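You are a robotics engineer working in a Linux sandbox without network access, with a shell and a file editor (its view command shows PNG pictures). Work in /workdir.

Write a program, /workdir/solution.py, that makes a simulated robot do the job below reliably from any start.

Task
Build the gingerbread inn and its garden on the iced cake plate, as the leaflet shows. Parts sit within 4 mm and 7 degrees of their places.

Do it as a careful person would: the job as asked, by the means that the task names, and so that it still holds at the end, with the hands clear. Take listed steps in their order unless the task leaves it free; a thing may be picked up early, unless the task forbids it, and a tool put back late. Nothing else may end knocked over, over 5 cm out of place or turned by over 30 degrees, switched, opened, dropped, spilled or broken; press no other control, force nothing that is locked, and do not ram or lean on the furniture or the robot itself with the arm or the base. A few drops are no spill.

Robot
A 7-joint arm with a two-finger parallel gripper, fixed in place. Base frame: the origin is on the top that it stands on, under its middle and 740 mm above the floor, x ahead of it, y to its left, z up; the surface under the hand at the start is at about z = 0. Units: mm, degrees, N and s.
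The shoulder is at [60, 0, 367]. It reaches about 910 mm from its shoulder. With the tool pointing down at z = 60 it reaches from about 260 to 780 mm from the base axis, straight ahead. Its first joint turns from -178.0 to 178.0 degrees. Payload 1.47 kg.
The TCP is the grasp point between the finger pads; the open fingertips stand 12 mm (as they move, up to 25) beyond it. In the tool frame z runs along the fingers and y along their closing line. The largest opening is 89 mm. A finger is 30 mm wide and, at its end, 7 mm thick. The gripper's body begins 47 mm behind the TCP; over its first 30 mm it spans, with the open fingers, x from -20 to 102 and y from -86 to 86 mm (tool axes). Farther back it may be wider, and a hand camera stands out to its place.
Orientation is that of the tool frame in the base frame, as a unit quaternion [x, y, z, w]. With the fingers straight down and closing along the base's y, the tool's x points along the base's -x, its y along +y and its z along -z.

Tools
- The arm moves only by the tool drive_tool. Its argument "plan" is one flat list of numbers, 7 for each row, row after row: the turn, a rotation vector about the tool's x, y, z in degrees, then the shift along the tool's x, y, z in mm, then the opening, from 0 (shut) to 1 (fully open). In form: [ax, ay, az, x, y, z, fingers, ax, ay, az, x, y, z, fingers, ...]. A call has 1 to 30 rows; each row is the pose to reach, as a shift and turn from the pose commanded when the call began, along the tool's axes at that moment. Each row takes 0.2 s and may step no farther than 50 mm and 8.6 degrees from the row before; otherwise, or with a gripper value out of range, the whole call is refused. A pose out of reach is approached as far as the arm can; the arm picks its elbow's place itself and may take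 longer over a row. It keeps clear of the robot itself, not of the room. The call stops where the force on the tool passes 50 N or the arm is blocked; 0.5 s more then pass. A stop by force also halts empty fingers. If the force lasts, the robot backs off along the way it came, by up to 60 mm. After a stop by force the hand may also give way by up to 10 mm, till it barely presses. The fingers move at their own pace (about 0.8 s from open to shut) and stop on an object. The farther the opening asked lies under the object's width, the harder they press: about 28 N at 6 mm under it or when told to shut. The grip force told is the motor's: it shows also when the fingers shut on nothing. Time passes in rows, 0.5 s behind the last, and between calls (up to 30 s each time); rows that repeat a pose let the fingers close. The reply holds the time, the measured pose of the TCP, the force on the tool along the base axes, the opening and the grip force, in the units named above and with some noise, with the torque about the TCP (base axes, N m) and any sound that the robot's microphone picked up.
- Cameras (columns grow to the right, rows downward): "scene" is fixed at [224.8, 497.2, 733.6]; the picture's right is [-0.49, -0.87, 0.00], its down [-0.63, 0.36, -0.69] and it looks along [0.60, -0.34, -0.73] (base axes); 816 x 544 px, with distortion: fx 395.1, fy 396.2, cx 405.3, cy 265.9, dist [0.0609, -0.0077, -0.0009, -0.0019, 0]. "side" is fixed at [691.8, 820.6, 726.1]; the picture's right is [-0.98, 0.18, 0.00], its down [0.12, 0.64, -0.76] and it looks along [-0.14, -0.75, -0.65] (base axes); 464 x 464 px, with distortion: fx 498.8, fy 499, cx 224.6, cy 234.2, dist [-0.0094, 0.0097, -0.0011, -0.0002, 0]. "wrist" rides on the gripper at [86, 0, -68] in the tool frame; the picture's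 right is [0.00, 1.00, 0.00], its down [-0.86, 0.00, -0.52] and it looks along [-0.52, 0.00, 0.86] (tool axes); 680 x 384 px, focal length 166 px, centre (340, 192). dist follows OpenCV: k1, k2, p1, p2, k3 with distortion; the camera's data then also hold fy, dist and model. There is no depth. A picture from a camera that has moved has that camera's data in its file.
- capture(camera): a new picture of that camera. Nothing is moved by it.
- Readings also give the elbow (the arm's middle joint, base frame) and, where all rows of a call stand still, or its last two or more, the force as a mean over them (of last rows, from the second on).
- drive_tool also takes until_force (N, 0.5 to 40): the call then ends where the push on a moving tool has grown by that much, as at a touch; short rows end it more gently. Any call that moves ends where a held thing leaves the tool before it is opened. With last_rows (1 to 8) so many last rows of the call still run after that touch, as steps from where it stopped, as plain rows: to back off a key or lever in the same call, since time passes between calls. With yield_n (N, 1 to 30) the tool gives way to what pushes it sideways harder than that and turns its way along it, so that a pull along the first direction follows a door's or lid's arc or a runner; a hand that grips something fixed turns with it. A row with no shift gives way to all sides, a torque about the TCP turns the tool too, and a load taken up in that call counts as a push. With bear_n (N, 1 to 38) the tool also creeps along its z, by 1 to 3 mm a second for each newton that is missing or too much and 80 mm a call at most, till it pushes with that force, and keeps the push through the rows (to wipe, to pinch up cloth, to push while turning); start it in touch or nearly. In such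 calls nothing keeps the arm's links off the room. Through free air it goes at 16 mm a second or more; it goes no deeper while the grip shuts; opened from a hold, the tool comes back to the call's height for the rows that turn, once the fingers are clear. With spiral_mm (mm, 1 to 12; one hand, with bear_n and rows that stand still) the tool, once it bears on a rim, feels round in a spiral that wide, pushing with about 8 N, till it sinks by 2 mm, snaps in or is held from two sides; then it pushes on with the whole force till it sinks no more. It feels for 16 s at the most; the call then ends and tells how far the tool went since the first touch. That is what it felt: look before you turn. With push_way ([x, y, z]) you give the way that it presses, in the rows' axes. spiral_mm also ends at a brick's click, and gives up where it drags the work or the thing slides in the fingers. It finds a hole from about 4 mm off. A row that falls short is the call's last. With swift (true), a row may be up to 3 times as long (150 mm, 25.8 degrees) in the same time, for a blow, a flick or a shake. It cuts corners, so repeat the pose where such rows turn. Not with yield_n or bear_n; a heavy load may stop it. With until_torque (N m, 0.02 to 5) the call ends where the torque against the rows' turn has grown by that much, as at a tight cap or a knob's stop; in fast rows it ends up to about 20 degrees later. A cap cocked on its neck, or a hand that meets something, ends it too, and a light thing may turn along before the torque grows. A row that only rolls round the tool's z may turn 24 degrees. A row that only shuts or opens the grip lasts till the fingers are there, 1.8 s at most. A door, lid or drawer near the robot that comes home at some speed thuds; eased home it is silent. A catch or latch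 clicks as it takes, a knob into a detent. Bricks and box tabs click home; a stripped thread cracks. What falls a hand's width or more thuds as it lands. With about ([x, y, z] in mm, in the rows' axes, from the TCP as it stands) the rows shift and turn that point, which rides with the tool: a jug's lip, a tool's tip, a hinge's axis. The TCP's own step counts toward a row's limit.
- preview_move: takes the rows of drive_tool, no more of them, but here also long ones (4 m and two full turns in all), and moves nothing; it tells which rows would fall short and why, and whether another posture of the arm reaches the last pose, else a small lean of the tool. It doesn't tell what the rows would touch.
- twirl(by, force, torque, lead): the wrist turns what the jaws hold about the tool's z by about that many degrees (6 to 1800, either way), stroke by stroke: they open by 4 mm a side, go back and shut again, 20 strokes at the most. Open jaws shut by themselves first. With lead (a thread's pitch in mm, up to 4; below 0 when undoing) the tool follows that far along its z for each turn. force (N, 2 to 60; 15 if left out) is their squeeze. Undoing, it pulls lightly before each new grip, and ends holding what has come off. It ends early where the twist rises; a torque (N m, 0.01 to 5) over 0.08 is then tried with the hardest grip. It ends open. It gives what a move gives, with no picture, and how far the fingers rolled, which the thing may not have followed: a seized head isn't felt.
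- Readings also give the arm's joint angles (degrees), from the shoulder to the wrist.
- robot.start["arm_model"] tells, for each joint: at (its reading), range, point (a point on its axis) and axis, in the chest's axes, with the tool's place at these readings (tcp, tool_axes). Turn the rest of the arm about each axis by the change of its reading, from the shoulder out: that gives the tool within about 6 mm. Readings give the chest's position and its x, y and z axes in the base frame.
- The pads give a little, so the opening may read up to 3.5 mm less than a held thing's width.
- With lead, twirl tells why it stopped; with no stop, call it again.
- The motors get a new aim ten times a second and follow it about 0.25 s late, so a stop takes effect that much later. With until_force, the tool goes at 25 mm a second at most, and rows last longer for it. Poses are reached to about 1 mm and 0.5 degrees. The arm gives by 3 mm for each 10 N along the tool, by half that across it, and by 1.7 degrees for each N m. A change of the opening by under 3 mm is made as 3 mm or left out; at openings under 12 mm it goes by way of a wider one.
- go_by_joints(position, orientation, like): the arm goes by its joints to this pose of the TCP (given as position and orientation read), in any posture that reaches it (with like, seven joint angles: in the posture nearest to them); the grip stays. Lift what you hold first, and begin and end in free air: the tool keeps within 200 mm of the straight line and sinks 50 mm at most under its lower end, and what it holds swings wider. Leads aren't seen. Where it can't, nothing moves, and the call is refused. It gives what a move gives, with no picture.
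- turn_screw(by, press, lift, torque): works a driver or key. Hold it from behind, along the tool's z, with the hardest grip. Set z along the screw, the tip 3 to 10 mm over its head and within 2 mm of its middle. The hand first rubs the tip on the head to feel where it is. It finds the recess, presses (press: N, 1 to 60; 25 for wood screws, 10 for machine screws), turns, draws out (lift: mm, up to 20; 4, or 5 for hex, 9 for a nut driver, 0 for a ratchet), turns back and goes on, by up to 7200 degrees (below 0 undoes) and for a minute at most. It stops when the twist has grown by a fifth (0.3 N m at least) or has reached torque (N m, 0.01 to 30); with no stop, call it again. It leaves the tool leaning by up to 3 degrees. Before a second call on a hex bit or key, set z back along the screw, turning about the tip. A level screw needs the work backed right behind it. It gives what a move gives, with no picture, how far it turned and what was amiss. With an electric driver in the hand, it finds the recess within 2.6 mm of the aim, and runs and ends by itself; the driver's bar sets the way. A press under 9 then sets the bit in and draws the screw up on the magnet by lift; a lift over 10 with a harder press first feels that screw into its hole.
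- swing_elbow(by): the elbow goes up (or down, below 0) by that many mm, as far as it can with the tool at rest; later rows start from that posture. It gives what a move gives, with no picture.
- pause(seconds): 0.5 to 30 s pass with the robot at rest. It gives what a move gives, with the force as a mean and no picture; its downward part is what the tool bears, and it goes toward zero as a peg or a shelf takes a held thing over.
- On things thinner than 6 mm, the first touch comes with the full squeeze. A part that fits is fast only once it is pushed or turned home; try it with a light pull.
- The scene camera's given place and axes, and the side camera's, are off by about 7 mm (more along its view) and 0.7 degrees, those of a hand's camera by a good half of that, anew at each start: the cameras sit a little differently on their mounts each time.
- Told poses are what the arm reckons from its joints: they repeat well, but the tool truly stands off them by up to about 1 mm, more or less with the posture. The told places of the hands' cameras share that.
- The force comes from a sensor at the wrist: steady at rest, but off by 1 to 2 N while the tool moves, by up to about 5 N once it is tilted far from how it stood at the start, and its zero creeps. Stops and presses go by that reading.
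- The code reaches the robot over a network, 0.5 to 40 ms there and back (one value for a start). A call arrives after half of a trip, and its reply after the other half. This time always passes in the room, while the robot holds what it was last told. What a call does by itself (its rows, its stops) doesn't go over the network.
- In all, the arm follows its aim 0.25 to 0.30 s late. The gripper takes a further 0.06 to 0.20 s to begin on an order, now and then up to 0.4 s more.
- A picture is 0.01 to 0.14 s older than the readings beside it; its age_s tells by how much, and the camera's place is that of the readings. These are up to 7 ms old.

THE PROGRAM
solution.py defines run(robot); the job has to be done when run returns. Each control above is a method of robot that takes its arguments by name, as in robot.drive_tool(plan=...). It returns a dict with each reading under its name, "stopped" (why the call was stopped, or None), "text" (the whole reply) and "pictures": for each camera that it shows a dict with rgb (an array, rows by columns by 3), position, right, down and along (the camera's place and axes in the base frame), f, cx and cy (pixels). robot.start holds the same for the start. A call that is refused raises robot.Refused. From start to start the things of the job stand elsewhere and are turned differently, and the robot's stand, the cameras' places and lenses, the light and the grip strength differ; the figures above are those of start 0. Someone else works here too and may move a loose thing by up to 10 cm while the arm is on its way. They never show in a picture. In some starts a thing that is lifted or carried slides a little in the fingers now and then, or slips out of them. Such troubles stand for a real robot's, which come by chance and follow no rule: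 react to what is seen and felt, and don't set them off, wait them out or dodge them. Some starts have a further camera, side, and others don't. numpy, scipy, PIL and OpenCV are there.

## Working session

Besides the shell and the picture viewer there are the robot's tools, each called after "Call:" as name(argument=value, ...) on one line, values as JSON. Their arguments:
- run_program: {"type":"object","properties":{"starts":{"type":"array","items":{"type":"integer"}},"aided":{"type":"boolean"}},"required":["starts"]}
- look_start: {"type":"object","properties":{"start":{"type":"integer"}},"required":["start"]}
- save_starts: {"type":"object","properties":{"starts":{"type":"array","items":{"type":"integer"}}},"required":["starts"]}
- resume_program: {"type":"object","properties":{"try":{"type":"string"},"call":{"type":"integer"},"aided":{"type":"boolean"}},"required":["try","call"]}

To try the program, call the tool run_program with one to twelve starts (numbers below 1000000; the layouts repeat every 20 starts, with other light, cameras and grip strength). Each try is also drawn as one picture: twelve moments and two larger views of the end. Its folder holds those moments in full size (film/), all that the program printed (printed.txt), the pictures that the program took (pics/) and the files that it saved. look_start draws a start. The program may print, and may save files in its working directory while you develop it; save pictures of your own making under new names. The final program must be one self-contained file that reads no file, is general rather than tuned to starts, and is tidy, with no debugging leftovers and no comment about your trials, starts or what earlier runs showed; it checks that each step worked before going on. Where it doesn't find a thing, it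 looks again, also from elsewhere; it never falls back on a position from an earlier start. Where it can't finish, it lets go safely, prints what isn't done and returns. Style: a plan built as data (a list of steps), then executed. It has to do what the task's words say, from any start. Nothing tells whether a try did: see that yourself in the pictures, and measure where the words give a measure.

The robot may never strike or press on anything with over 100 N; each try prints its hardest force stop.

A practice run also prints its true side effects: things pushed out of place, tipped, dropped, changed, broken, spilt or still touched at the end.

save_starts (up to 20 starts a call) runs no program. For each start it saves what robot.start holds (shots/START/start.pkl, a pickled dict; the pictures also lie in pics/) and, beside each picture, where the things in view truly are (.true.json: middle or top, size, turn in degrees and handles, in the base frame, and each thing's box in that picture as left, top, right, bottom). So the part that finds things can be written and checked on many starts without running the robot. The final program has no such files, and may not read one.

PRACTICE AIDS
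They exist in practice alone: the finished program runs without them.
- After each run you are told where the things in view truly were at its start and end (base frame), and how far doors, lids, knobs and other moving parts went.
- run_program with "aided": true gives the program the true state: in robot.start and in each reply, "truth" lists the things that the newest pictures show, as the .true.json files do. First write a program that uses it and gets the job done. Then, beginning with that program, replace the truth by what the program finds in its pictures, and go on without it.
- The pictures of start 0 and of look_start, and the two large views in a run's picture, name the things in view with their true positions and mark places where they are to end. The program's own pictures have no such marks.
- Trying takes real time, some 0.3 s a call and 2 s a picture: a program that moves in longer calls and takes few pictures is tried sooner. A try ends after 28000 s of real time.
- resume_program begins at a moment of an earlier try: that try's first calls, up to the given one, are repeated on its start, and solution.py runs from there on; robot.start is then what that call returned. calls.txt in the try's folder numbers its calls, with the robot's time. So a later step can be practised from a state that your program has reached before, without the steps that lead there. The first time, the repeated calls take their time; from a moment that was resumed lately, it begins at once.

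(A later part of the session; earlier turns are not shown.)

Call:
run_program(starts=[32,25,36,35,22,23,26,27,28,31], aided=true)

```text
start 32: the program ran to its end; ended at 889 s after 461 calls; force stops 0; side effects: none; picture: runs/018_start32/film.png
truly, at the start (base frame, mm): iced cake plate middle [559.0, 9.0, 29.0], turned 140.0 degrees; gingerbread side wall middle [847.0, -81.0, 44.0], turned 140.0 degrees; gingerbread gable middle [714.0, -241.0, 77.0], turned 140.0 degrees; gingerbread roof middle [781.0, -161.0, 62.0], turned 140.0 degrees; split fir biscuit middle [359.0, 122.0, 52.0], turned 140.0 degrees; pointed fir biscuit middle [326.0, 82.0, 60.0], turned 140.0 degrees; gingerbread fence middle [385.0, 168.0, 32.0], turned 140.0 degrees; gingerbread side wall middle [881.0, -41.0, 44.0], turned 140.0 degrees; gingerbread gable middle [748.0, -201.0, 77.0], turned 140.0 degrees; gingerbread roof middle [814.0, -121.0, 62.0], turned 140.0 degrees; split fir biscuit middle [282.0, 185.0, 52.0], turned 140.0 degrees; pointed fir biscuit middle [249.0, 145.0, 60.0], turned 140.0 degrees; gingerbread fence middle [418.0, 208.0, 32.0], turned 140.0 degrees; gingerbread sign middle [317.0, 243.0, 45.0], turned 140.0 degrees; short peppermint stick middle [602.0, 194.0, 44.0], turned 140.0 degrees; short peppermint stick middle [560.0, 229.0, 44.0], turned 140.0 degrees
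truly, at the end (base frame, mm): iced cake plate middle [559.0, 9.0, 29.0], turned 140.0 degrees; gingerbread side wall middle [579.0, -52.0, 60.0], turned -129.0 degrees; gingerbread gable middle [565.0, 18.0, 93.0], turned 140.0 degrees; gingerbread roof middle [505.0, 8.0, 126.0], turned -129.0 degrees; split fir biscuit middle [623.0, -103.0, 68.0], turned -130.0 degrees; pointed fir biscuit middle [623.0, -103.0, 76.0], turned 140.0 degrees; gingerbread fence middle [547.0, 143.0, 48.0], turned 140.0 degrees; gingerbread side wall middle [494.0, 18.0, 60.0], turned 51.0 degrees; gingerbread gable middle [508.0, -52.0, 93.0], turned 140.0 degrees; gingerbread roof middle [567.0, -44.0, 126.0], turned -129.0 degrees; split fir biscuit middle [436.0, 53.0, 68.0], turned -130.0 degrees; pointed fir biscuit middle [436.0, 52.0, 76.0], turned 141.0 degrees; gingerbread fence middle [693.0, 22.0, 48.0], turned -40.0 degrees; gingerbread sign middle [486.0, 122.0, 61.0], turned -40.0 degrees; short peppermint stick middle [641.0, 65.0, 60.0], turned 171.0 degrees; short peppermint stick middle [598.0, 100.0, 60.0], turned -145.0 degrees
Step 2, wall: the part didn't go home.
Step 2, wall: the part didn't go home.
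Step 4, roof: the part has left the fingers.

start 25: the program ran to its end; ended at 501 s after 240 calls; force stops 0; side effects: none; picture: runs/018_start25/film.png
truly, at the start (base frame, mm): iced cake plate middle [579.0, 84.0, 29.0], turned 140.0 degrees; gingerbread side wall middle [867.0, -10.0, 44.0], turned 140.0 degrees; gingerbread gable middle [733.0, -169.0, 77.0], turned 140.0 degrees; gingerbread roof middle [800.0, -89.0, 62.0], turned 140.0 degrees; split fir biscuit middle [381.0, 198.0, 52.0], turned 140.0 degrees; pointed fir biscuit middle [347.0, 158.0, 60.0], turned 140.0 degrees; gingerbread fence middle [407.0, 244.0, 32.0], turned 140.0 degrees; gingerbread side wall middle [901.0, 30.0, 44.0], turned 140.0 degrees; gingerbread gable middle [766.0, -129.0, 77.0], turned 140.0 degrees; gingerbread roof middle [833.0, -50.0, 62.0], turned 140.0 degrees; split fir biscuit middle [305.0, 263.0, 52.0], turned 140.0 degrees; pointed fir biscuit middle [271.0, 223.0, 60.0], turned 140.0 degrees; gingerbread fence middle [441.0, 284.0, 32.0], turned 140.0 degrees; gingerbread sign middle [340.0, 319.0, 45.0], turned 140.0 degrees; short peppermint stick middle [624.0, 268.0, 44.0], turned 140.0 degrees; short peppermint stick middle [582.0, 304.0, 44.0], turned 140.0 degrees
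truly, at the end (base frame, mm): iced cake plate middle [579.0, 84.0, 29.0], turned 140.0 degrees; gingerbread side wall middle [604.0, 16.0, 60.0], turned -130.0 degrees; gingerbread gable middle [733.0, -169.0, 77.0], turned 140.0 degrees; gingerbread roof middle [800.0, -89.0, 62.0], turned 140.0 degrees; split fir biscuit middle [381.0, 198.0, 52.0], turned 140.0 degrees; pointed fir biscuit middle [347.0, 158.0, 60.0], turned 140.0 degrees; gingerbread fence middle [407.0, 244.0, 32.0], turned 140.0 degrees; gingerbread side wall middle [520.0, 87.0, 60.0], turned 50.0 degrees; gingerbread gable middle [766.0, -129.0, 77.0], turned 140.0 degrees; gingerbread roof middle [833.0, -50.0, 62.0], turned 140.0 degrees; split fir biscuit middle [305.0, 263.0, 52.0], turned 140.0 degrees; pointed fir biscuit middle [271.0, 223.0, 60.0], turned 140.0 degrees; gingerbread fence middle [441.0, 284.0, 32.0], turned 140.0 degrees; gingerbread sign middle [340.0, 319.0, 45.0], turned 140.0 degrees; short peppermint stick middle [624.0, 268.0, 44.0], turned 140.0 degrees; short peppermint stick middle [582.0, 304.0, 44.0], turned 140.0 degrees
Step 3, gable: the part didn't go home.
Step 3, gable: the part didn't go home.
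Step 3, gable: the part didn't go home.
Step 3, gable: the part didn't go home.
Step 3, gable: the part didn't go home.
Step 3, gable: the part didn't go home.
Not done: gable (step 3), gable (step 3), roof (step 4), roof (step 4), ridge (step 5), split fir (step 6), split fir (step 6), pointed fir (step 7), pointed fir (step 7), gumdrop (step 8), gumdrop (step 8), gumdrop (step 8), gumdrop (step 8), sign (step 9), fence (step 10), fence (step 10), stick (step 11), stick (step 11)
Not done: the wall no longer seems to sit at its place.

start 36: the program ran to its end; ended at 961 s after 503 calls; force stops 0; side effects: none; picture: runs/018_start36/film.png
truly, at the start (base frame, mm): iced cake plate middle [579.0, 95.0, 29.0], turned 141.0 degrees; gingerbread side wall middle [869.0, 7.0, 44.0], turned 141.0 degrees; gingerbread gable middle [738.0, -154.0, 77.0], turned 141.0 degrees; gingerbread roof middle [804.0, -73.0, 62.0], turned 141.0 degrees; split fir biscuit middle [379.0, 205.0, 52.0], turned 141.0 degrees; pointed fir biscuit middle [346.0, 164.0, 60.0], turned 141.0 degrees; gingerbread fence middle [404.0, 251.0, 32.0], turned 141.0 degrees; gingerbread side wall middle [902.0, 48.0, 44.0], turned 141.0 degrees; gingerbread gable middle [771.0, -114.0, 77.0], turned 141.0 degrees; gingerbread roof middle [837.0, -33.0, 62.0], turned 141.0 degrees; split fir biscuit middle [301.0, 268.0, 52.0], turned 141.0 degrees; pointed fir biscuit middle [268.0, 227.0, 60.0], turned 141.0 degrees; gingerbread fence middle [437.0, 292.0, 32.0], turned 141.0 degrees; gingerbread sign middle [335.0, 325.0, 45.0], turned 141.0 degrees; short peppermint stick middle [621.0, 280.0, 44.0], turned 141.0 degrees; short peppermint stick middle [578.0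, 315.0, 44.0], turned 141.0 degrees
truly, at the end (base frame, mm): iced cake plate middle [580.0, 95.0, 29.0], turned 141.0 degrees; gingerbread side wall middle [601.0, 32.0, 60.0], turned -129.0 degrees; gingerbread gable middle [587.0, 101.0, 93.0], turned 141.0 degrees; gingerbread roof middle [524.0, 89.0, 126.0], turned -129.0 degrees; split fir biscuit middle [645.0, -17.0, 68.0], turned -129.0 degrees; pointed fir biscuit middle [645.0, -17.0, 76.0], turned 141.0 degrees; gingerbread fence middle [566.0, 229.0, 48.0], turned 141.0 degrees; gingerbread side wall middle [515.0, 101.0, 60.0], turned 51.0 degrees; gingerbread gable middle [529.0, 31.0, 93.0], turned 141.0 degrees; gingerbread roof middle [589.0, 40.0, 126.0], turned -129.0 degrees; split fir biscuit middle [456.0, 137.0, 68.0], turned -129.0 degrees; pointed fir biscuit middle [455.0, 137.0, 76.0], turned 141.0 degrees; gingerbread fence middle [713.0, 109.0, 48.0], turned 141.0 degrees; gingerbread sign middle [505.0, 206.0, 61.0], turned -39.0 degrees; short peppermint stick middle [662.0, 152.0, 60.0], turned -174.0 degrees; short peppermint stick middle [618.0, 186.0, 60.0], turned -144.0 degrees
Step 8, gumdrop: the part didn't go home.
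Step 8, gumdrop: the part didn't go home.
Step 8, gumdrop: the part didn't go home.

start 35: the program ran to its end; ended at 896 s after 425 calls; force stops 0; side effects: none; picture: runs/018_start35/film.png
truly, at the start (base frame, mm): iced cake plate middle [329.0, -397.0, 29.0], turned 2.0 degrees; gingerbread side wall middle [53.0, -520.0, 44.0], turned 2.0 degrees; gingerbread gable middle [47.0, -312.0, 77.0], turned 2.0 degrees; gingerbread roof middle [50.0, -416.0, 62.0], turned 2.0 degrees; split fir biscuit middle [553.0, -349.0, 52.0], turned 2.0 degrees; pointed fir biscuit middle [552.0, -297.0, 60.0], turned 2.0 degrees; gingerbread fence middle [565.0, -401.0, 32.0], turned 2.0 degrees; gingerbread side wall middle [54.0, -572.0, 44.0], turned 2.0 degrees; gingerbread gable middle [48.0, -364.0, 77.0], turned 2.0 degrees; gingerbread roof middle [51.0, -468.0, 62.0], turned 2.0 degrees; split fir biscuit middle [653.0, -346.0, 52.0], turned 2.0 degrees; pointed fir biscuit middle [652.0, -294.0, 60.0], turned 2.0 degrees; gingerbread fence middle [566.0, -453.0, 32.0], turned 2.0 degrees; gingerbread sign middle [665.0, -412.0, 45.0], turned 2.0 degrees; short peppermint stick middle [419.0, -564.0, 44.0], turned 2.0 degrees; short peppermint stick middle [474.0, -562.0, 44.0], turned 2.0 degrees
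truly, at the end (base frame, mm): iced cake plate middle [329.0, -397.0, 29.0], turned 2.0 degrees; gingerbread side wall middle [273.0, -363.0, 60.0], turned -88.0 degrees; gingerbread gable middle [330.0, -406.0, 93.0], turned 2.0 degrees; gingerbread roof middle [288.0, -363.0, 126.0], turned 92.0 degrees; split fir biscuit middle [206.0, -355.0, 68.0], turned -88.0 degrees; pointed fir biscuit middle [206.0, -355.0, 76.0], turned -178.0 degrees; gingerbread fence middle [565.0, -401.0, 32.0], turned 2.0 degrees; gingerbread side wall middle [383.0, -360.0, 60.0], turned -88.0 degrees; gingerbread gable middle [327.0, -317.0, 93.0], turned 2.0 degrees; gingerbread roof middle [369.0, -361.0, 126.0], turned -88.0 degrees; split fir biscuit middle [450.0, -348.0, 68.0], turned -88.0 degrees; pointed fir biscuit middle [450.0, -348.0, 76.0], turned 2.0 degrees; gingerbread fence middle [566.0, -453.0, 32.0], turned 2.0 degrees; gingerbread sign middle [532.0, -423.0, 33.0], turned 3.0 degrees; short peppermint stick middle [419.0, -564.0, 44.0], turned 2.0 degrees; short peppermint stick middle [474.0, -562.0, 44.0], turned 2.0 degrees
Step 3, gable: the part didn't go home.
Step 9, sign: the move was cut short.
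Step 9, sign: the sign lies where the fingers can't take it.
Step 9, sign: the sign lies where the fingers can't take it.
Step 9, sign: the sign lies where the fingers can't take it.
Step 9, sign: the sign lies where the fingers can't take it.
Step 9, sign: the sign lies where the fingers can't take it.
Step 9, sign: the sign lies where the fingers can't take it.
Not done: sign (step 9), fence (step 10), fence (step 10), stick (step 11), stick (step 11)

start 22: the program ran to its end; ended at 1060 s after 560 calls; force stops 0; side effects: none; picture: runs/018_start22/film.png
truly, at the start (base frame, mm): iced cake plate middle [360.0, 350.0, 29.0], turned 91.0 degrees; gingerbread side wall middle [480.0, 72.0, 44.0], turned 91.0 degrees; gingerbread gable middle [272.0, 68.0, 77.0], turned 91.0 degrees; gingerbread roof middle [376.0, 70.0, 62.0], turned 91.0 degrees; split fir biscuit middle [316.0, 574.0, 52.0], turned 91.0 degrees; pointed fir biscuit middle [264.0, 573.0, 60.0], turned 91.0 degrees; gingerbread fence middle [367.0, 585.0, 32.0], turned 91.0 degrees; gingerbread side wall middle [532.0, 72.0, 44.0], turned 91.0 degrees; gingerbread gable middle [324.0, 69.0, 77.0], turned 91.0 degrees; gingerbread roof middle [428.0, 71.0, 62.0], turned 91.0 degrees; split fir biscuit middle [314.0, 674.0, 52.0], turned 91.0 degrees; pointed fir biscuit middle [262.0, 673.0, 60.0], turned 91.0 degrees; gingerbread fence middle [419.0, 586.0, 32.0], turned 91.0 degrees; gingerbread sign middle [380.0, 685.0, 45.0], turned 91.0 degrees; short peppermint stick middle [529.0, 437.0, 44.0], turned 91.0 degrees; short peppermint stick middle [528.0, 492.0, 44.0], turned 91.0 degrees
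truly, at the end (base frame, mm): iced cake plate middle [360.0, 350.0, 29.0], turned 91.0 degrees; gingerbread side wall middle [326.0, 294.0, 60.0], turned 1.0 degrees; gingerbread gable middle [371.0, 349.0, 93.0], turned -89.0 degrees; gingerbread roof middle [326.0, 308.0, 126.0], turned 1.0 degrees; split fir biscuit middle [318.0, 227.0, 68.0], turned 1.0 degrees; pointed fir biscuit middle [318.0, 227.0, 76.0], turned 91.0 degrees; gingerbread fence middle [455.0, 446.0, 48.0], turned 91.0 degrees; gingerbread side wall middle [325.0, 404.0, 60.0], turned 1.0 degrees; gingerbread gable middle [280.0, 347.0, 93.0], turned 91.0 degrees; gingerbread roof middle [325.0, 389.0, 126.0], turned -179.0 degrees; split fir biscuit middle [314.0, 471.0, 68.0], turned 1.0 degrees; pointed fir biscuit middle [314.0, 471.0, 76.0], turned 91.0 degrees; gingerbread fence middle [458.0, 256.0, 48.0], turned 91.0 degrees; gingerbread sign middle [399.0, 478.0, 61.0], turned 91.0 degrees; short peppermint stick middle [456.0, 324.0, 60.0], turned 91.0 degrees; short peppermint stick middle [456.0, 379.0, 60.0], turned 121.0 degrees
Step 2, wall: the part didn't go home.
Step 2, wall: the part didn't go home.
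Step 2, wall: the part didn't go home.
Step 2, wall: the part didn't go home.
Step 8, gumdrop: the part didn't go home.
Step 10, fence: the part didn't go home.

start 23: the program ran to its end; ended at 1090 s after 577 calls; force stops 0; side effects: none; picture: runs/018_start23/film.png
truly, at the start (base frame, mm): iced cake plate middle [325.0, -348.0, 29.0], turned 0.0 degrees; gingerbread side wall middle [45.0, -460.0, 44.0], turned 0.0 degrees; gingerbread gable middle [46.0, -252.0, 77.0], turned 0.0 degrees; gingerbread roof middle [45.0, -356.0, 62.0], turned 0.0 degrees; split fir biscuit middle [551.0, -308.0, 52.0], turned 0.0 degrees; pointed fir biscuit middle [551.0, -256.0, 60.0], turned 0.0 degrees; gingerbread fence middle [560.0, -360.0, 32.0], turned 0.0 degrees; gingerbread side wall middle [44.0, -512.0, 44.0], turned 0.0 degrees; gingerbread gable middle [46.0, -304.0, 77.0], turned 0.0 degrees; gingerbread roof middle [45.0, -408.0, 62.0], turned 0.0 degrees; split fir biscuit middle [651.0, -309.0, 52.0], turned 0.0 degrees; pointed fir biscuit middle [651.0, -257.0, 60.0], turned 0.0 degrees; gingerbread fence middle [560.0, -412.0, 32.0], turned 0.0 degrees; gingerbread sign middle [660.0, -375.0, 45.0], turned 0.0 degrees; short peppermint stick middle [409.0, -518.0, 44.0], turned 0.0 degrees; short peppermint stick middle [464.0, -519.0, 44.0], turned 0.0 degrees
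truly, at the end (base frame, mm): iced cake plate middle [325.0, -348.0, 29.0], turned -1.0 degrees; gingerbread side wall middle [270.0, -312.0, 60.0], turned -91.0 degrees; gingerbread gable middle [325.0, -358.0, 93.0], turned 0.0 degrees; gingerbread roof middle [284.0, -312.0, 126.0], turned -90.0 degrees; split fir biscuit middle [203.0, -301.0, 68.0], turned -91.0 degrees; pointed fir biscuit middle [203.0, -302.0, 76.0], turned -1.0 degrees; gingerbread fence middle [420.0, -445.0, 48.0], turned -1.0 degrees; gingerbread side wall middle [380.0, -313.0, 60.0], turned -91.0 degrees; gingerbread gable middle [325.0, -267.0, 93.0], turned -1.0 degrees; gingerbread roof middle [365.0, -313.0, 126.0], turned 90.0 degrees; split fir biscuit middle [448.0, -304.0, 68.0], turned -91.0 degrees; pointed fir biscuit middle [448.0, -303.0, 76.0], turned -1.0 degrees; gingerbread fence middle [230.0, -443.0, 48.0], turned -1.0 degrees; gingerbread sign middle [452.0, -389.0, 61.0], turned -1.0 degrees; short peppermint stick middle [297.0, -443.0, 60.0], turned 29.0 degrees; short peppermint stick middle [353.0, -444.0, 60.0], turned 74.0 degrees
Step 2, wall: the part didn't go home.
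Step 3, gable: the part didn't go home.
Step 4, roof: the move was cut short.
Step 8, gumdrop: the part didn't go home.
Step 8, gumdrop: the part didn't go home.
Step 9, sign: the part didn't go home.

start 26: the program ran to its end; ended at 764 s after 414 calls; force stops 0; side effects: none; picture: runs/018_start26/film.png
truly, at the start (base frame, mm): iced cake plate middle [523.0, 28.0, 29.0], turned 40.0 degrees; gingerbread side wall middle [384.0, -241.0, 44.0], turned 40.0 degrees; gingerbread gable middle [249.0, -82.0, 77.0], turned 40.0 degrees; gingerbread roof middle [316.0, -162.0, 62.0], turned 40.0 degrees; split fir biscuit middle [667.0, 205.0, 52.0], turned 40.0 degrees; pointed fir biscuit middle [634.0, 245.0, 60.0], turned 40.0 degrees; gingerbread fence middle [709.0, 172.0, 32.0], turned 40.0 degrees; gingerbread side wall middle [418.0, -280.0, 44.0], turned 40.0 degrees; gingerbread gable middle [283.0, -122.0, 77.0], turned 40.0 degrees; gingerbread roof middle [350.0, -201.0, 62.0], turned 40.0 degrees; split fir biscuit middle [743.0, 270.0, 52.0], turned 40.0 degrees; pointed fir biscuit middle [710.0, 310.0, 60.0], turned 40.0 degrees; gingerbread fence middle [742.0, 133.0, 32.0], turned 40.0 degrees; gingerbread sign middle [794.0, 226.0, 45.0], turned 40.0 degrees; short peppermint stick middle [697.0, -46.0, 44.0], turned 40.0 degrees; short peppermint stick middle [739.0, -10.0, 44.0], turned 40.0 degrees
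truly, at the end (base frame, mm): iced cake plate middle [523.0, 28.0, 29.0], turned 40.0 degrees; gingerbread side wall middle [458.0, 19.0, 60.0], turned -50.0 degrees; gingerbread gable middle [529.0, 20.0, 93.0], turned 41.0 degrees; gingerbread roof middle [469.0, 28.0, 126.0], turned 131.0 degrees; split fir biscuit middle [400.0, -16.0, 68.0], turned -50.0 degrees; pointed fir biscuit middle [401.0, -17.0, 76.0], turned 41.0 degrees; gingerbread fence middle [657.0, 17.0, 48.0], turned 41.0 degrees; gingerbread side wall middle [542.0, 91.0, 60.0], turned -50.0 degrees; gingerbread gable middle [470.0, 89.0, 93.0], turned 40.0 degrees; gingerbread roof middle [530.0, 82.0, 126.0], turned 131.0 degrees; split fir biscuit middle [586.0, 142.0, 68.0], turned -50.0 degrees; pointed fir biscuit middle [586.0, 142.0, 76.0], turned 40.0 degrees; gingerbread fence middle [512.0, -106.0, 48.0], turned 40.0 degrees; gingerbread sign middle [646.0, 81.0, 61.0], turned 40.0 degrees; short peppermint stick middle [564.0, -62.0, 60.0], turned 40.0 degrees; short peppermint stick middle [606.0, -26.0, 60.0], turned 70.0 degrees
Step 8, gumdrop: the part didn't go home.

start 27: the program ran to its end; ended at 808 s after 417 calls; force stops 0; side effects: none; picture: runs/018_start27/film.png
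truly, at the start (base frame, mm): iced cake plate middle [510.0, 36.0, 29.0], turned 48.0 degrees; gingerbread side wall middle [407.0, -249.0, 44.0], turned 48.0 degrees; gingerbread gable middle [253.0, -109.0, 77.0], turned 48.0 degrees; gingerbread roof middle [330.0, -179.0, 62.0], turned 48.0 degrees; split fir biscuit middle [631.0, 230.0, 52.0], turned 48.0 degrees; pointed fir biscuit middle [592.0, 265.0, 60.0], turned 48.0 degrees; gingerbread fence middle [676.0, 202.0, 32.0], turned 48.0 degrees; gingerbread side wall middle [446.0, -284.0, 44.0], turned 48.0 degrees; gingerbread gable middle [292.0, -144.0, 77.0], turned 48.0 degrees; gingerbread roof middle [369.0, -214.0, 62.0], turned 48.0 degrees; split fir biscuit middle [698.0, 304.0, 52.0], turned 48.0 degrees; pointed fir biscuit middle [660.0, 339.0, 60.0], turned 48.0 degrees; gingerbread fence middle [715.0, 168.0, 32.0], turned 48.0 degrees; gingerbread sign middle [754.0, 267.0, 45.0], turned 48.0 degrees; short peppermint stick middle [693.0, -15.0, 44.0], turned 48.0 degrees; short peppermint stick middle [730.0, 25.0, 44.0], turned 48.0 degrees
truly, at the end (base frame, mm): iced cake plate middle [510.0, 36.0, 29.0], turned 48.0 degrees; gingerbread side wall middle [447.0, 19.0, 60.0], turned -42.0 degrees; gingerbread gable middle [517.0, 29.0, 93.0], turned -132.0 degrees; gingerbread roof middle [457.0, 29.0, 126.0], turned 138.0 degrees; split fir biscuit middle [395.0, -23.0, 68.0], turned -42.0 degrees; pointed fir biscuit middle [558.0, 155.0, 76.0], turned 47.0 degrees; gingerbread fence middle [645.0, 42.0, 48.0], turned 48.0 degrees; gingerbread side wall middle [521.0, 100.0, 60.0], turned -42.0 degrees; gingerbread gable middle [450.0, 90.0, 93.0], turned 48.0 degrees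; gingerbread roof middle [511.0, 90.0, 126.0], turned 138.0 degrees; split fir biscuit middle [558.0, 156.0, 68.0], turned -43.0 degrees; pointed fir biscuit middle [394.0, -23.0, 76.0], turned 48.0 degrees; gingerbread fence middle [518.0, -98.0, 48.0], turned 47.0 degrees; gingerbread sign middle [626.0, 104.0, 61.0], turned 48.0 degrees; short peppermint stick middle [562.0, -49.0, 60.0], turned 48.0 degrees; short peppermint stick middle [600.0, -7.0, 60.0], turned 78.0 degrees
Step 4, roof: the part didn't go home.

start 28: the program ran to its end; ended at 796 s after 422 calls; force stops 0; side effects: none; picture: runs/018_start28/film.png
truly, at the start (base frame, mm): iced cake plate middle [285.0, -408.0, 29.0], turned 2.0 degrees; gingerbread side wall middle [8.0, -530.0, 44.0], turned 2.0 degrees; gingerbread gable middle [3.0, -322.0, 77.0], turned 2.0 degrees; gingerbread roof middle [5.0, -426.0, 62.0], turned 2.0 degrees; split fir biscuit middle [509.0, -361.0, 52.0], turned 2.0 degrees; pointed fir biscuit middle [507.0, -309.0, 60.0], turned 2.0 degrees; gingerbread fence middle [520.0, -413.0, 32.0], turned 2.0 degrees; gingerbread side wall middle [9.0, -582.0, 44.0], turned 2.0 degrees; gingerbread gable middle [4.0, -374.0, 77.0], turned 2.0 degrees; gingerbread roof middle [7.0, -478.0, 62.0], turned 2.0 degrees; split fir biscuit middle [609.0, -358.0, 52.0], turned 2.0 degrees; pointed fir biscuit middle [607.0, -306.0, 60.0], turned 2.0 degrees; gingerbread fence middle [522.0, -465.0, 32.0], turned 2.0 degrees; gingerbread sign middle [621.0, -424.0, 45.0], turned 2.0 degrees; short peppermint stick middle [374.0, -575.0, 44.0], turned 2.0 degrees; short peppermint stick middle [429.0, -574.0, 44.0], turned 2.0 degrees
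truly, at the end (base frame, mm): iced cake plate middle [285.0, -408.0, 29.0], turned 1.0 degrees; gingerbread side wall middle [229.0, -375.0, 60.0], turned -88.0 degrees; gingerbread gable middle [285.0, -418.0, 93.0], turned 1.0 degrees; gingerbread roof middle [243.0, -375.0, 126.0], turned 91.0 degrees; split fir biscuit middle [161.0, -366.0, 68.0], turned -89.0 degrees; pointed fir biscuit middle [161.0, -366.0, 76.0], turned -179.0 degrees; gingerbread fence middle [382.0, -502.0, 48.0], turned 1.0 degrees; gingerbread side wall middle [339.0, -372.0, 60.0], turned -88.0 degrees; gingerbread gable middle [283.0, -328.0, 93.0], turned 1.0 degrees; gingerbread roof middle [325.0, -372.0, 126.0], turned 91.0 degrees; split fir biscuit middle [406.0, -360.0, 68.0], turned -89.0 degrees; pointed fir biscuit middle [406.0, -359.0, 76.0], turned 2.0 degrees; gingerbread fence middle [192.0, -506.0, 48.0], turned 2.0 degrees; gingerbread sign middle [413.0, -444.0, 61.0], turned 1.0 degrees; short peppermint stick middle [259.0, -504.0, 60.0], turned 32.0 degrees; short peppermint stick middle [315.0, -503.0, 60.0], turned 76.0 degrees
Step 10, fence: the part didn't go home.

start 31: the program ran to its end; ended at 1002 s after 484 calls; force stops 0; side effects: none; picture: runs/018_start31/film.png
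truly, at the start (base frame, mm): iced cake plate middle [377.0, 350.0, 29.0], turned 93.0 degrees; gingerbread side wall middle [508.0, 77.0, 44.0], turned 93.0 degrees; gingerbread gable middle [300.0, 66.0, 77.0], turned 93.0 degrees; gingerbread roof middle [404.0, 71.0, 62.0], turned 93.0 degrees; split fir biscuit middle [323.0, 573.0, 52.0], turned 93.0 degrees; pointed fir biscuit middle [271.0, 570.0, 60.0], turned 93.0 degrees; gingerbread fence middle [375.0, 586.0, 32.0], turned 93.0 degrees; gingerbread side wall middle [560.0, 80.0, 44.0], turned 93.0 degrees; gingerbread gable middle [352.0, 69.0, 77.0], turned 93.0 degrees; gingerbread roof middle [456.0, 74.0, 62.0], turned 93.0 degrees; split fir biscuit middle [318.0, 673.0, 52.0], turned 93.0 degrees; pointed fir biscuit middle [266.0, 670.0, 60.0], turned 93.0 degrees; gingerbread fence middle [426.0, 589.0, 32.0], turned 93.0 degrees; gingerbread sign middle [383.0, 686.0, 45.0], turned 93.0 degrees; short peppermint stick middle [542.0, 445.0, 44.0], turned 93.0 degrees; short peppermint stick middle [539.0, 500.0, 44.0], turned 93.0 degrees
truly, at the end (base frame, mm): iced cake plate middle [377.0, 350.0, 29.0], turned 93.0 degrees; gingerbread side wall middle [345.0, 293.0, 60.0], turned 3.0 degrees; gingerbread gable middle [387.0, 350.0, 93.0], turned -87.0 degrees; gingerbread roof middle [344.0, 307.0, 126.0], turned 3.0 degrees; split fir biscuit middle [339.0, 225.0, 68.0], turned 3.0 degrees; pointed fir biscuit middle [339.0, 225.0, 76.0], turned 93.0 degrees; gingerbread fence middle [468.0, 450.0, 48.0], turned 93.0 degrees; gingerbread side wall middle [339.0, 403.0, 60.0], turned 3.0 degrees; gingerbread gable middle [297.0, 345.0, 93.0], turned 93.0 degrees; gingerbread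 roof middle [340.0, 388.0, 126.0], turned -177.0 degrees; split fir biscuit middle [325.0, 470.0, 68.0], turned 3.0 degrees; pointed fir biscuit middle [325.0, 470.0, 76.0], turned 93.0 degrees; gingerbread fence middle [478.0, 261.0, 48.0], turned 93.0 degrees; gingerbread sign middle [410.0, 481.0, 61.0], turned 93.0 degrees; short peppermint stick middle [470.0, 384.0, 60.0], turned 117.0 degrees; short peppermint stick middle [474.0, 328.0, 60.0], turned 92.0 degrees
Step 8, gumdrop: a part isn't where it was.
Step 11, stick: a part isn't where it was.
Step 11, stick: a part isn't where it was.
Step 11, stick: a part isn't where it was.
Step 11, stick: a part isn't where it was.
Step 11, stick: a part isn't where it was.
```

```bash
cd /workdir; ls; wc -l src/*.py; cat mk.sh; cat dbg.py
```

```text
P.json
__pycache__
all.sh
an.py
ba.py
cal2.pkl
cal_002_start3.pkl
col.py
col2.py
dbg.py
dev.py
dr.py
ed.py
fake.py
fitkit.py
k1.py
kin.py
lay.py
lf.py
load.py
mfit.py
mk.sh
pics
plan_all.txt
ring.py
rp.py
runs
shots
solution.py
src
src_old
src_v1
src_v2
st.py
start0
t.py
t2.py
t3.py
t4.py
tl.py
v
x1.py
x2.py
x3.py
x4.py
x5.py
xbase.py
  127 src/a_geo.py
  168 src/b_kit.py
  336 src/c_vis.py
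  249 src/d_plan.py
  142 src/d_seek.py
  125 src/e_arm.py
  425 src/f_job.py
 1572 total
#!/bin/bash
cd /workdir
if [ "$1" = final ]; then cat src/*.py > solution.py; else cat src/*.py dbg.py > solution.py; fi
python3 -m py_compile solution.py && wc -l solution.py


# ==== development hooks (not part of the final program)
import pickle, time, traceback
np.set_printoptions(precision=1, suppress=True, linewidth=200)
_LOG = open("log.txt", "w", buffering=1)
_S = dict(b=None, pics=0, t=0, call=0, truth=None, n=0)
def log(*a): print(f"[{_S['call']:3d} {_S['t']:6.1f}]", *a, file=_LOG)
def _frames(b): return dict(board=b.board, plate=b.plate, mount=b.arm.mount, hand=b.arm.hand, **{f"{p.name}#{i}": p for i, p in enumerate(b.parts)})
def _name(f):
    return next((k for k, v in _frames(_S['b']).items() if v is f), None)
def _state(b): return {k: (f.local.copy(), _name(f.parent) if f.parent is not None else None) for k, f in _frames(b).items()}
_vinit = View.__init__
def _vi(self, picture, mount=None, opening=OPEN):
    _vinit(self, picture, mount, opening); self.call, self.opening = _S['call'], opening
    self.cam = 'wrist' if mount else ('scene' if self.size[0] > 600 else 'side')
View.__init__ = _vi
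_adj = adjust
_ADJ = []
def adjust(views, bodies, loose, reaches, *a, **k):
    b = _S['b']; before = _state(b); st = {f: f.local for f in loose}; t = time.process_time()
    vs = [(v.call, v.cam, v.opening, v.carrier.local.copy()) for v in views]
    r = _S['adj'] = _adj(views, bodies, loose, reaches, *a, **k)
    _ADJ.append(dict(views=vs, before=before, after=_state(b), loose={_name(f): s for f, s in loose.items() if _name(f)}, reaches=reaches, carriers=[v.carrier.local.copy() for v in views]))
    pickle.dump(_ADJ, open("adj.pkl", "wb"))
    log(f"  fit{len(_ADJ)-1}", " | ".join(f"{_name(f) or 'view'} {to_six(inv(st[f]) @ f.local)} {r[f] if r[f][1] else ''}" for f in loose), f"{time.process_time()-t:.1f}s")
    return r
class _Robot:
    def __init__(self, robot): self._r = robot; self.start = robot.start; self.Refused = robot.Refused
    def __getattr__(self, name):
        f = getattr(self._r, name)
        def call(**k):
            r = f(**k); _S['call'] += 1; _S['t'] = r.get('t', _S['t'])
            if 'truth' in r: _S['truth'] = r['truth']
            if name == 'capture' and r.get('truth'): _S['pending'] = r['truth']
            if name != 'capture':
                b = _S['b']; P = inv(b.plate.pose)
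                log(f"    {name[:5]} n{len(k.get('plan', []))//7} {dict((a, v) for a, v in k.items() if a != 'plan') or ''} at {apply(P, r['position'])} F {P[:3,:3] @ r['contact_force']} w {r['grip_width']} g {r['gripper_force']} J {np.rint(r['joint angles']).astype(int)}", (r['stopped'] or '')[:70],
                    ' // '.join(l for l in r['text'].split('\n') if not l.startswith('stopped') and l.split(':')[0] not in ('t', 'mean force', 'position', 'orientation', 'contact_force', 'moment', 'grip_width', 'gripper_force', 'joint angles', 'elbow', "joints allow a turn about the tool's z of", 'chest position', 'chest axes')))
            return r
        return call
_KIND = {'gingerbread side wall': 'wall', 'gingerbread gable': 'gable', 'gingerbread roof': 'roof', 'split fir biscuit': 'split fir', 'pointed fir biscuit': 'pointed fir', 'gingerbread fence': 'fence', 'gingerbread sign': 'sign', 'short peppermint stick': 'stick'}
_look = Arm.look
def _lk(self, *a, **k):
    v = _look(self, *a, **k); b = _S['b']; tr = _S.pop('pending', None); out = []
    for t in tr or []:
        ps = [p for p in b.parts if p.kind == _KIND.get(t['name'])]
        if not ps: continue
        mid = lambda p: apply(p.pose, (p.shape.points.min(0) + p.shape.points.max(0)) / 2)
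        p = min(ps, key=lambda p: norm(mid(p) - t['centre'])); e = (t['centre'] - mid(p)) @ p.pose[:3, :3]
        if p is b.held or norm(e) > 3: out.append(f"{_name(p)} {e} tilt {t['tilt']}/{np.degrees(np.arccos(min(1, p.pose[2, 2]))):.0f} yaw {(t['yaw'] - heading(p.pose[:, 0]) + 90) % 180 - 90:.0f}")
    if out and _S['call'] > 12: log("      truth-model:", " ; ".join(out[:4]))
    return v
Arm.look = _lk
def _trace(name):
    f = getattr(Builder, name)
    def g(self, *a, **k):
        d = [(_name(x) if isinstance(x, Frame) else f"{x.kind}@{x.place[:2,3]}" if isinstance(x, Step) else f"c{x.cost:.0f} tool{to_six(x.tool @ DOWN)}" if isinstance(x, Grip) else '') for x in a]
        log(name, *d)
        try: return f(self, *a, **k)
        except Trouble as e:
            log("!! TROUBLE in", name, e); raise
    setattr(Builder, name, g)
for _n in ("survey", "pick", "put", "search", "recognise", "set_back", "doubt", "stand_up", "inspect"):
    if hasattr(Builder, _n): _trace(_n)
_tw = Linkage.twist
def _twl(self, joints, poses):
    c = _tw(self, joints, poses); _S.setdefault('tw', []).append(c); return c
Linkage.twist = _twl
_tr = Builder.travel
def _trl(self, goal):
    _S['tw'] = []; t = time.process_time()
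    try: return _tr(self, goal)
    finally:
        if len(_S['tw']) > 1: log("DETOUR", len(_S['tw']), f"direct {_S['tw'][0]:.0f} best {min(_S['tw']):.0f} {time.process_time() - t:.1f}s")
Builder.travel = _trl
_pres = presence
def presence(views, bodies):
    r = _S['pres'] = _pres(views, bodies); return r
_sits = Builder.sits
def _sl(self, part, place, views):
    ok = _sits(self, part, place, views); L = _ADJ[-1]['after'][_name(part)][0] if _ADJ else place; f, e = _S.get('adj', {}).get(part, (0, 0))
    mm, dg = apart(L @ shift(*part.middle), place @ shift(*part.middle))
    log("SITS", part.name, len(views), f"share {_S.get('pres', {}).get(part, 1):.2f} hits {f}/{e} off {mm:.1f} {dg:.1f}", "" if ok else "NO!"); return ok
Builder.sits = _sl
_feel = Arm.feel
def _fl(self, goal, *a, **k):
    import sys
    r = _feel(self, goal, *a, **k); fr = sys._getframe(1); b = _S['b']
    if fr.f_code.co_name == 'seat': g = fr.f_locals['goal']; log("SEAT", b.held.name, fr.f_locals['n'], f"{self.over(g):.1f}", (self.tool - g)[:3, 3] @ b.plate.pose[:3, :2])
    if fr.f_code.co_name == 'pick':
        v = fr.f_locals; log("SHARES", f"{v['found']}/{v['expected']}", " ".join(f"{p.name[:3]}{'*' * (p is v['part'])}{'+' * (p.parent is b.plate)}:{s:.2f}" for p, s in v['shares'].items()))
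    return r
Arm.feel = _fl
_binit = Builder.__init__
def _bi(self, robot): _S['b'] = self; _binit(self, robot)
Builder.__init__ = _bi
_run = run
def run(robot):
    try: _run(_Robot(robot))
    except Exception:
        log(traceback.format_exc()); print(traceback.format_exc()[-600:])
    b = _S['b']; log("END plate", to_six(b.plate.pose)); pickle.dump(_state(b), open("end.pkl", "wb"))
```

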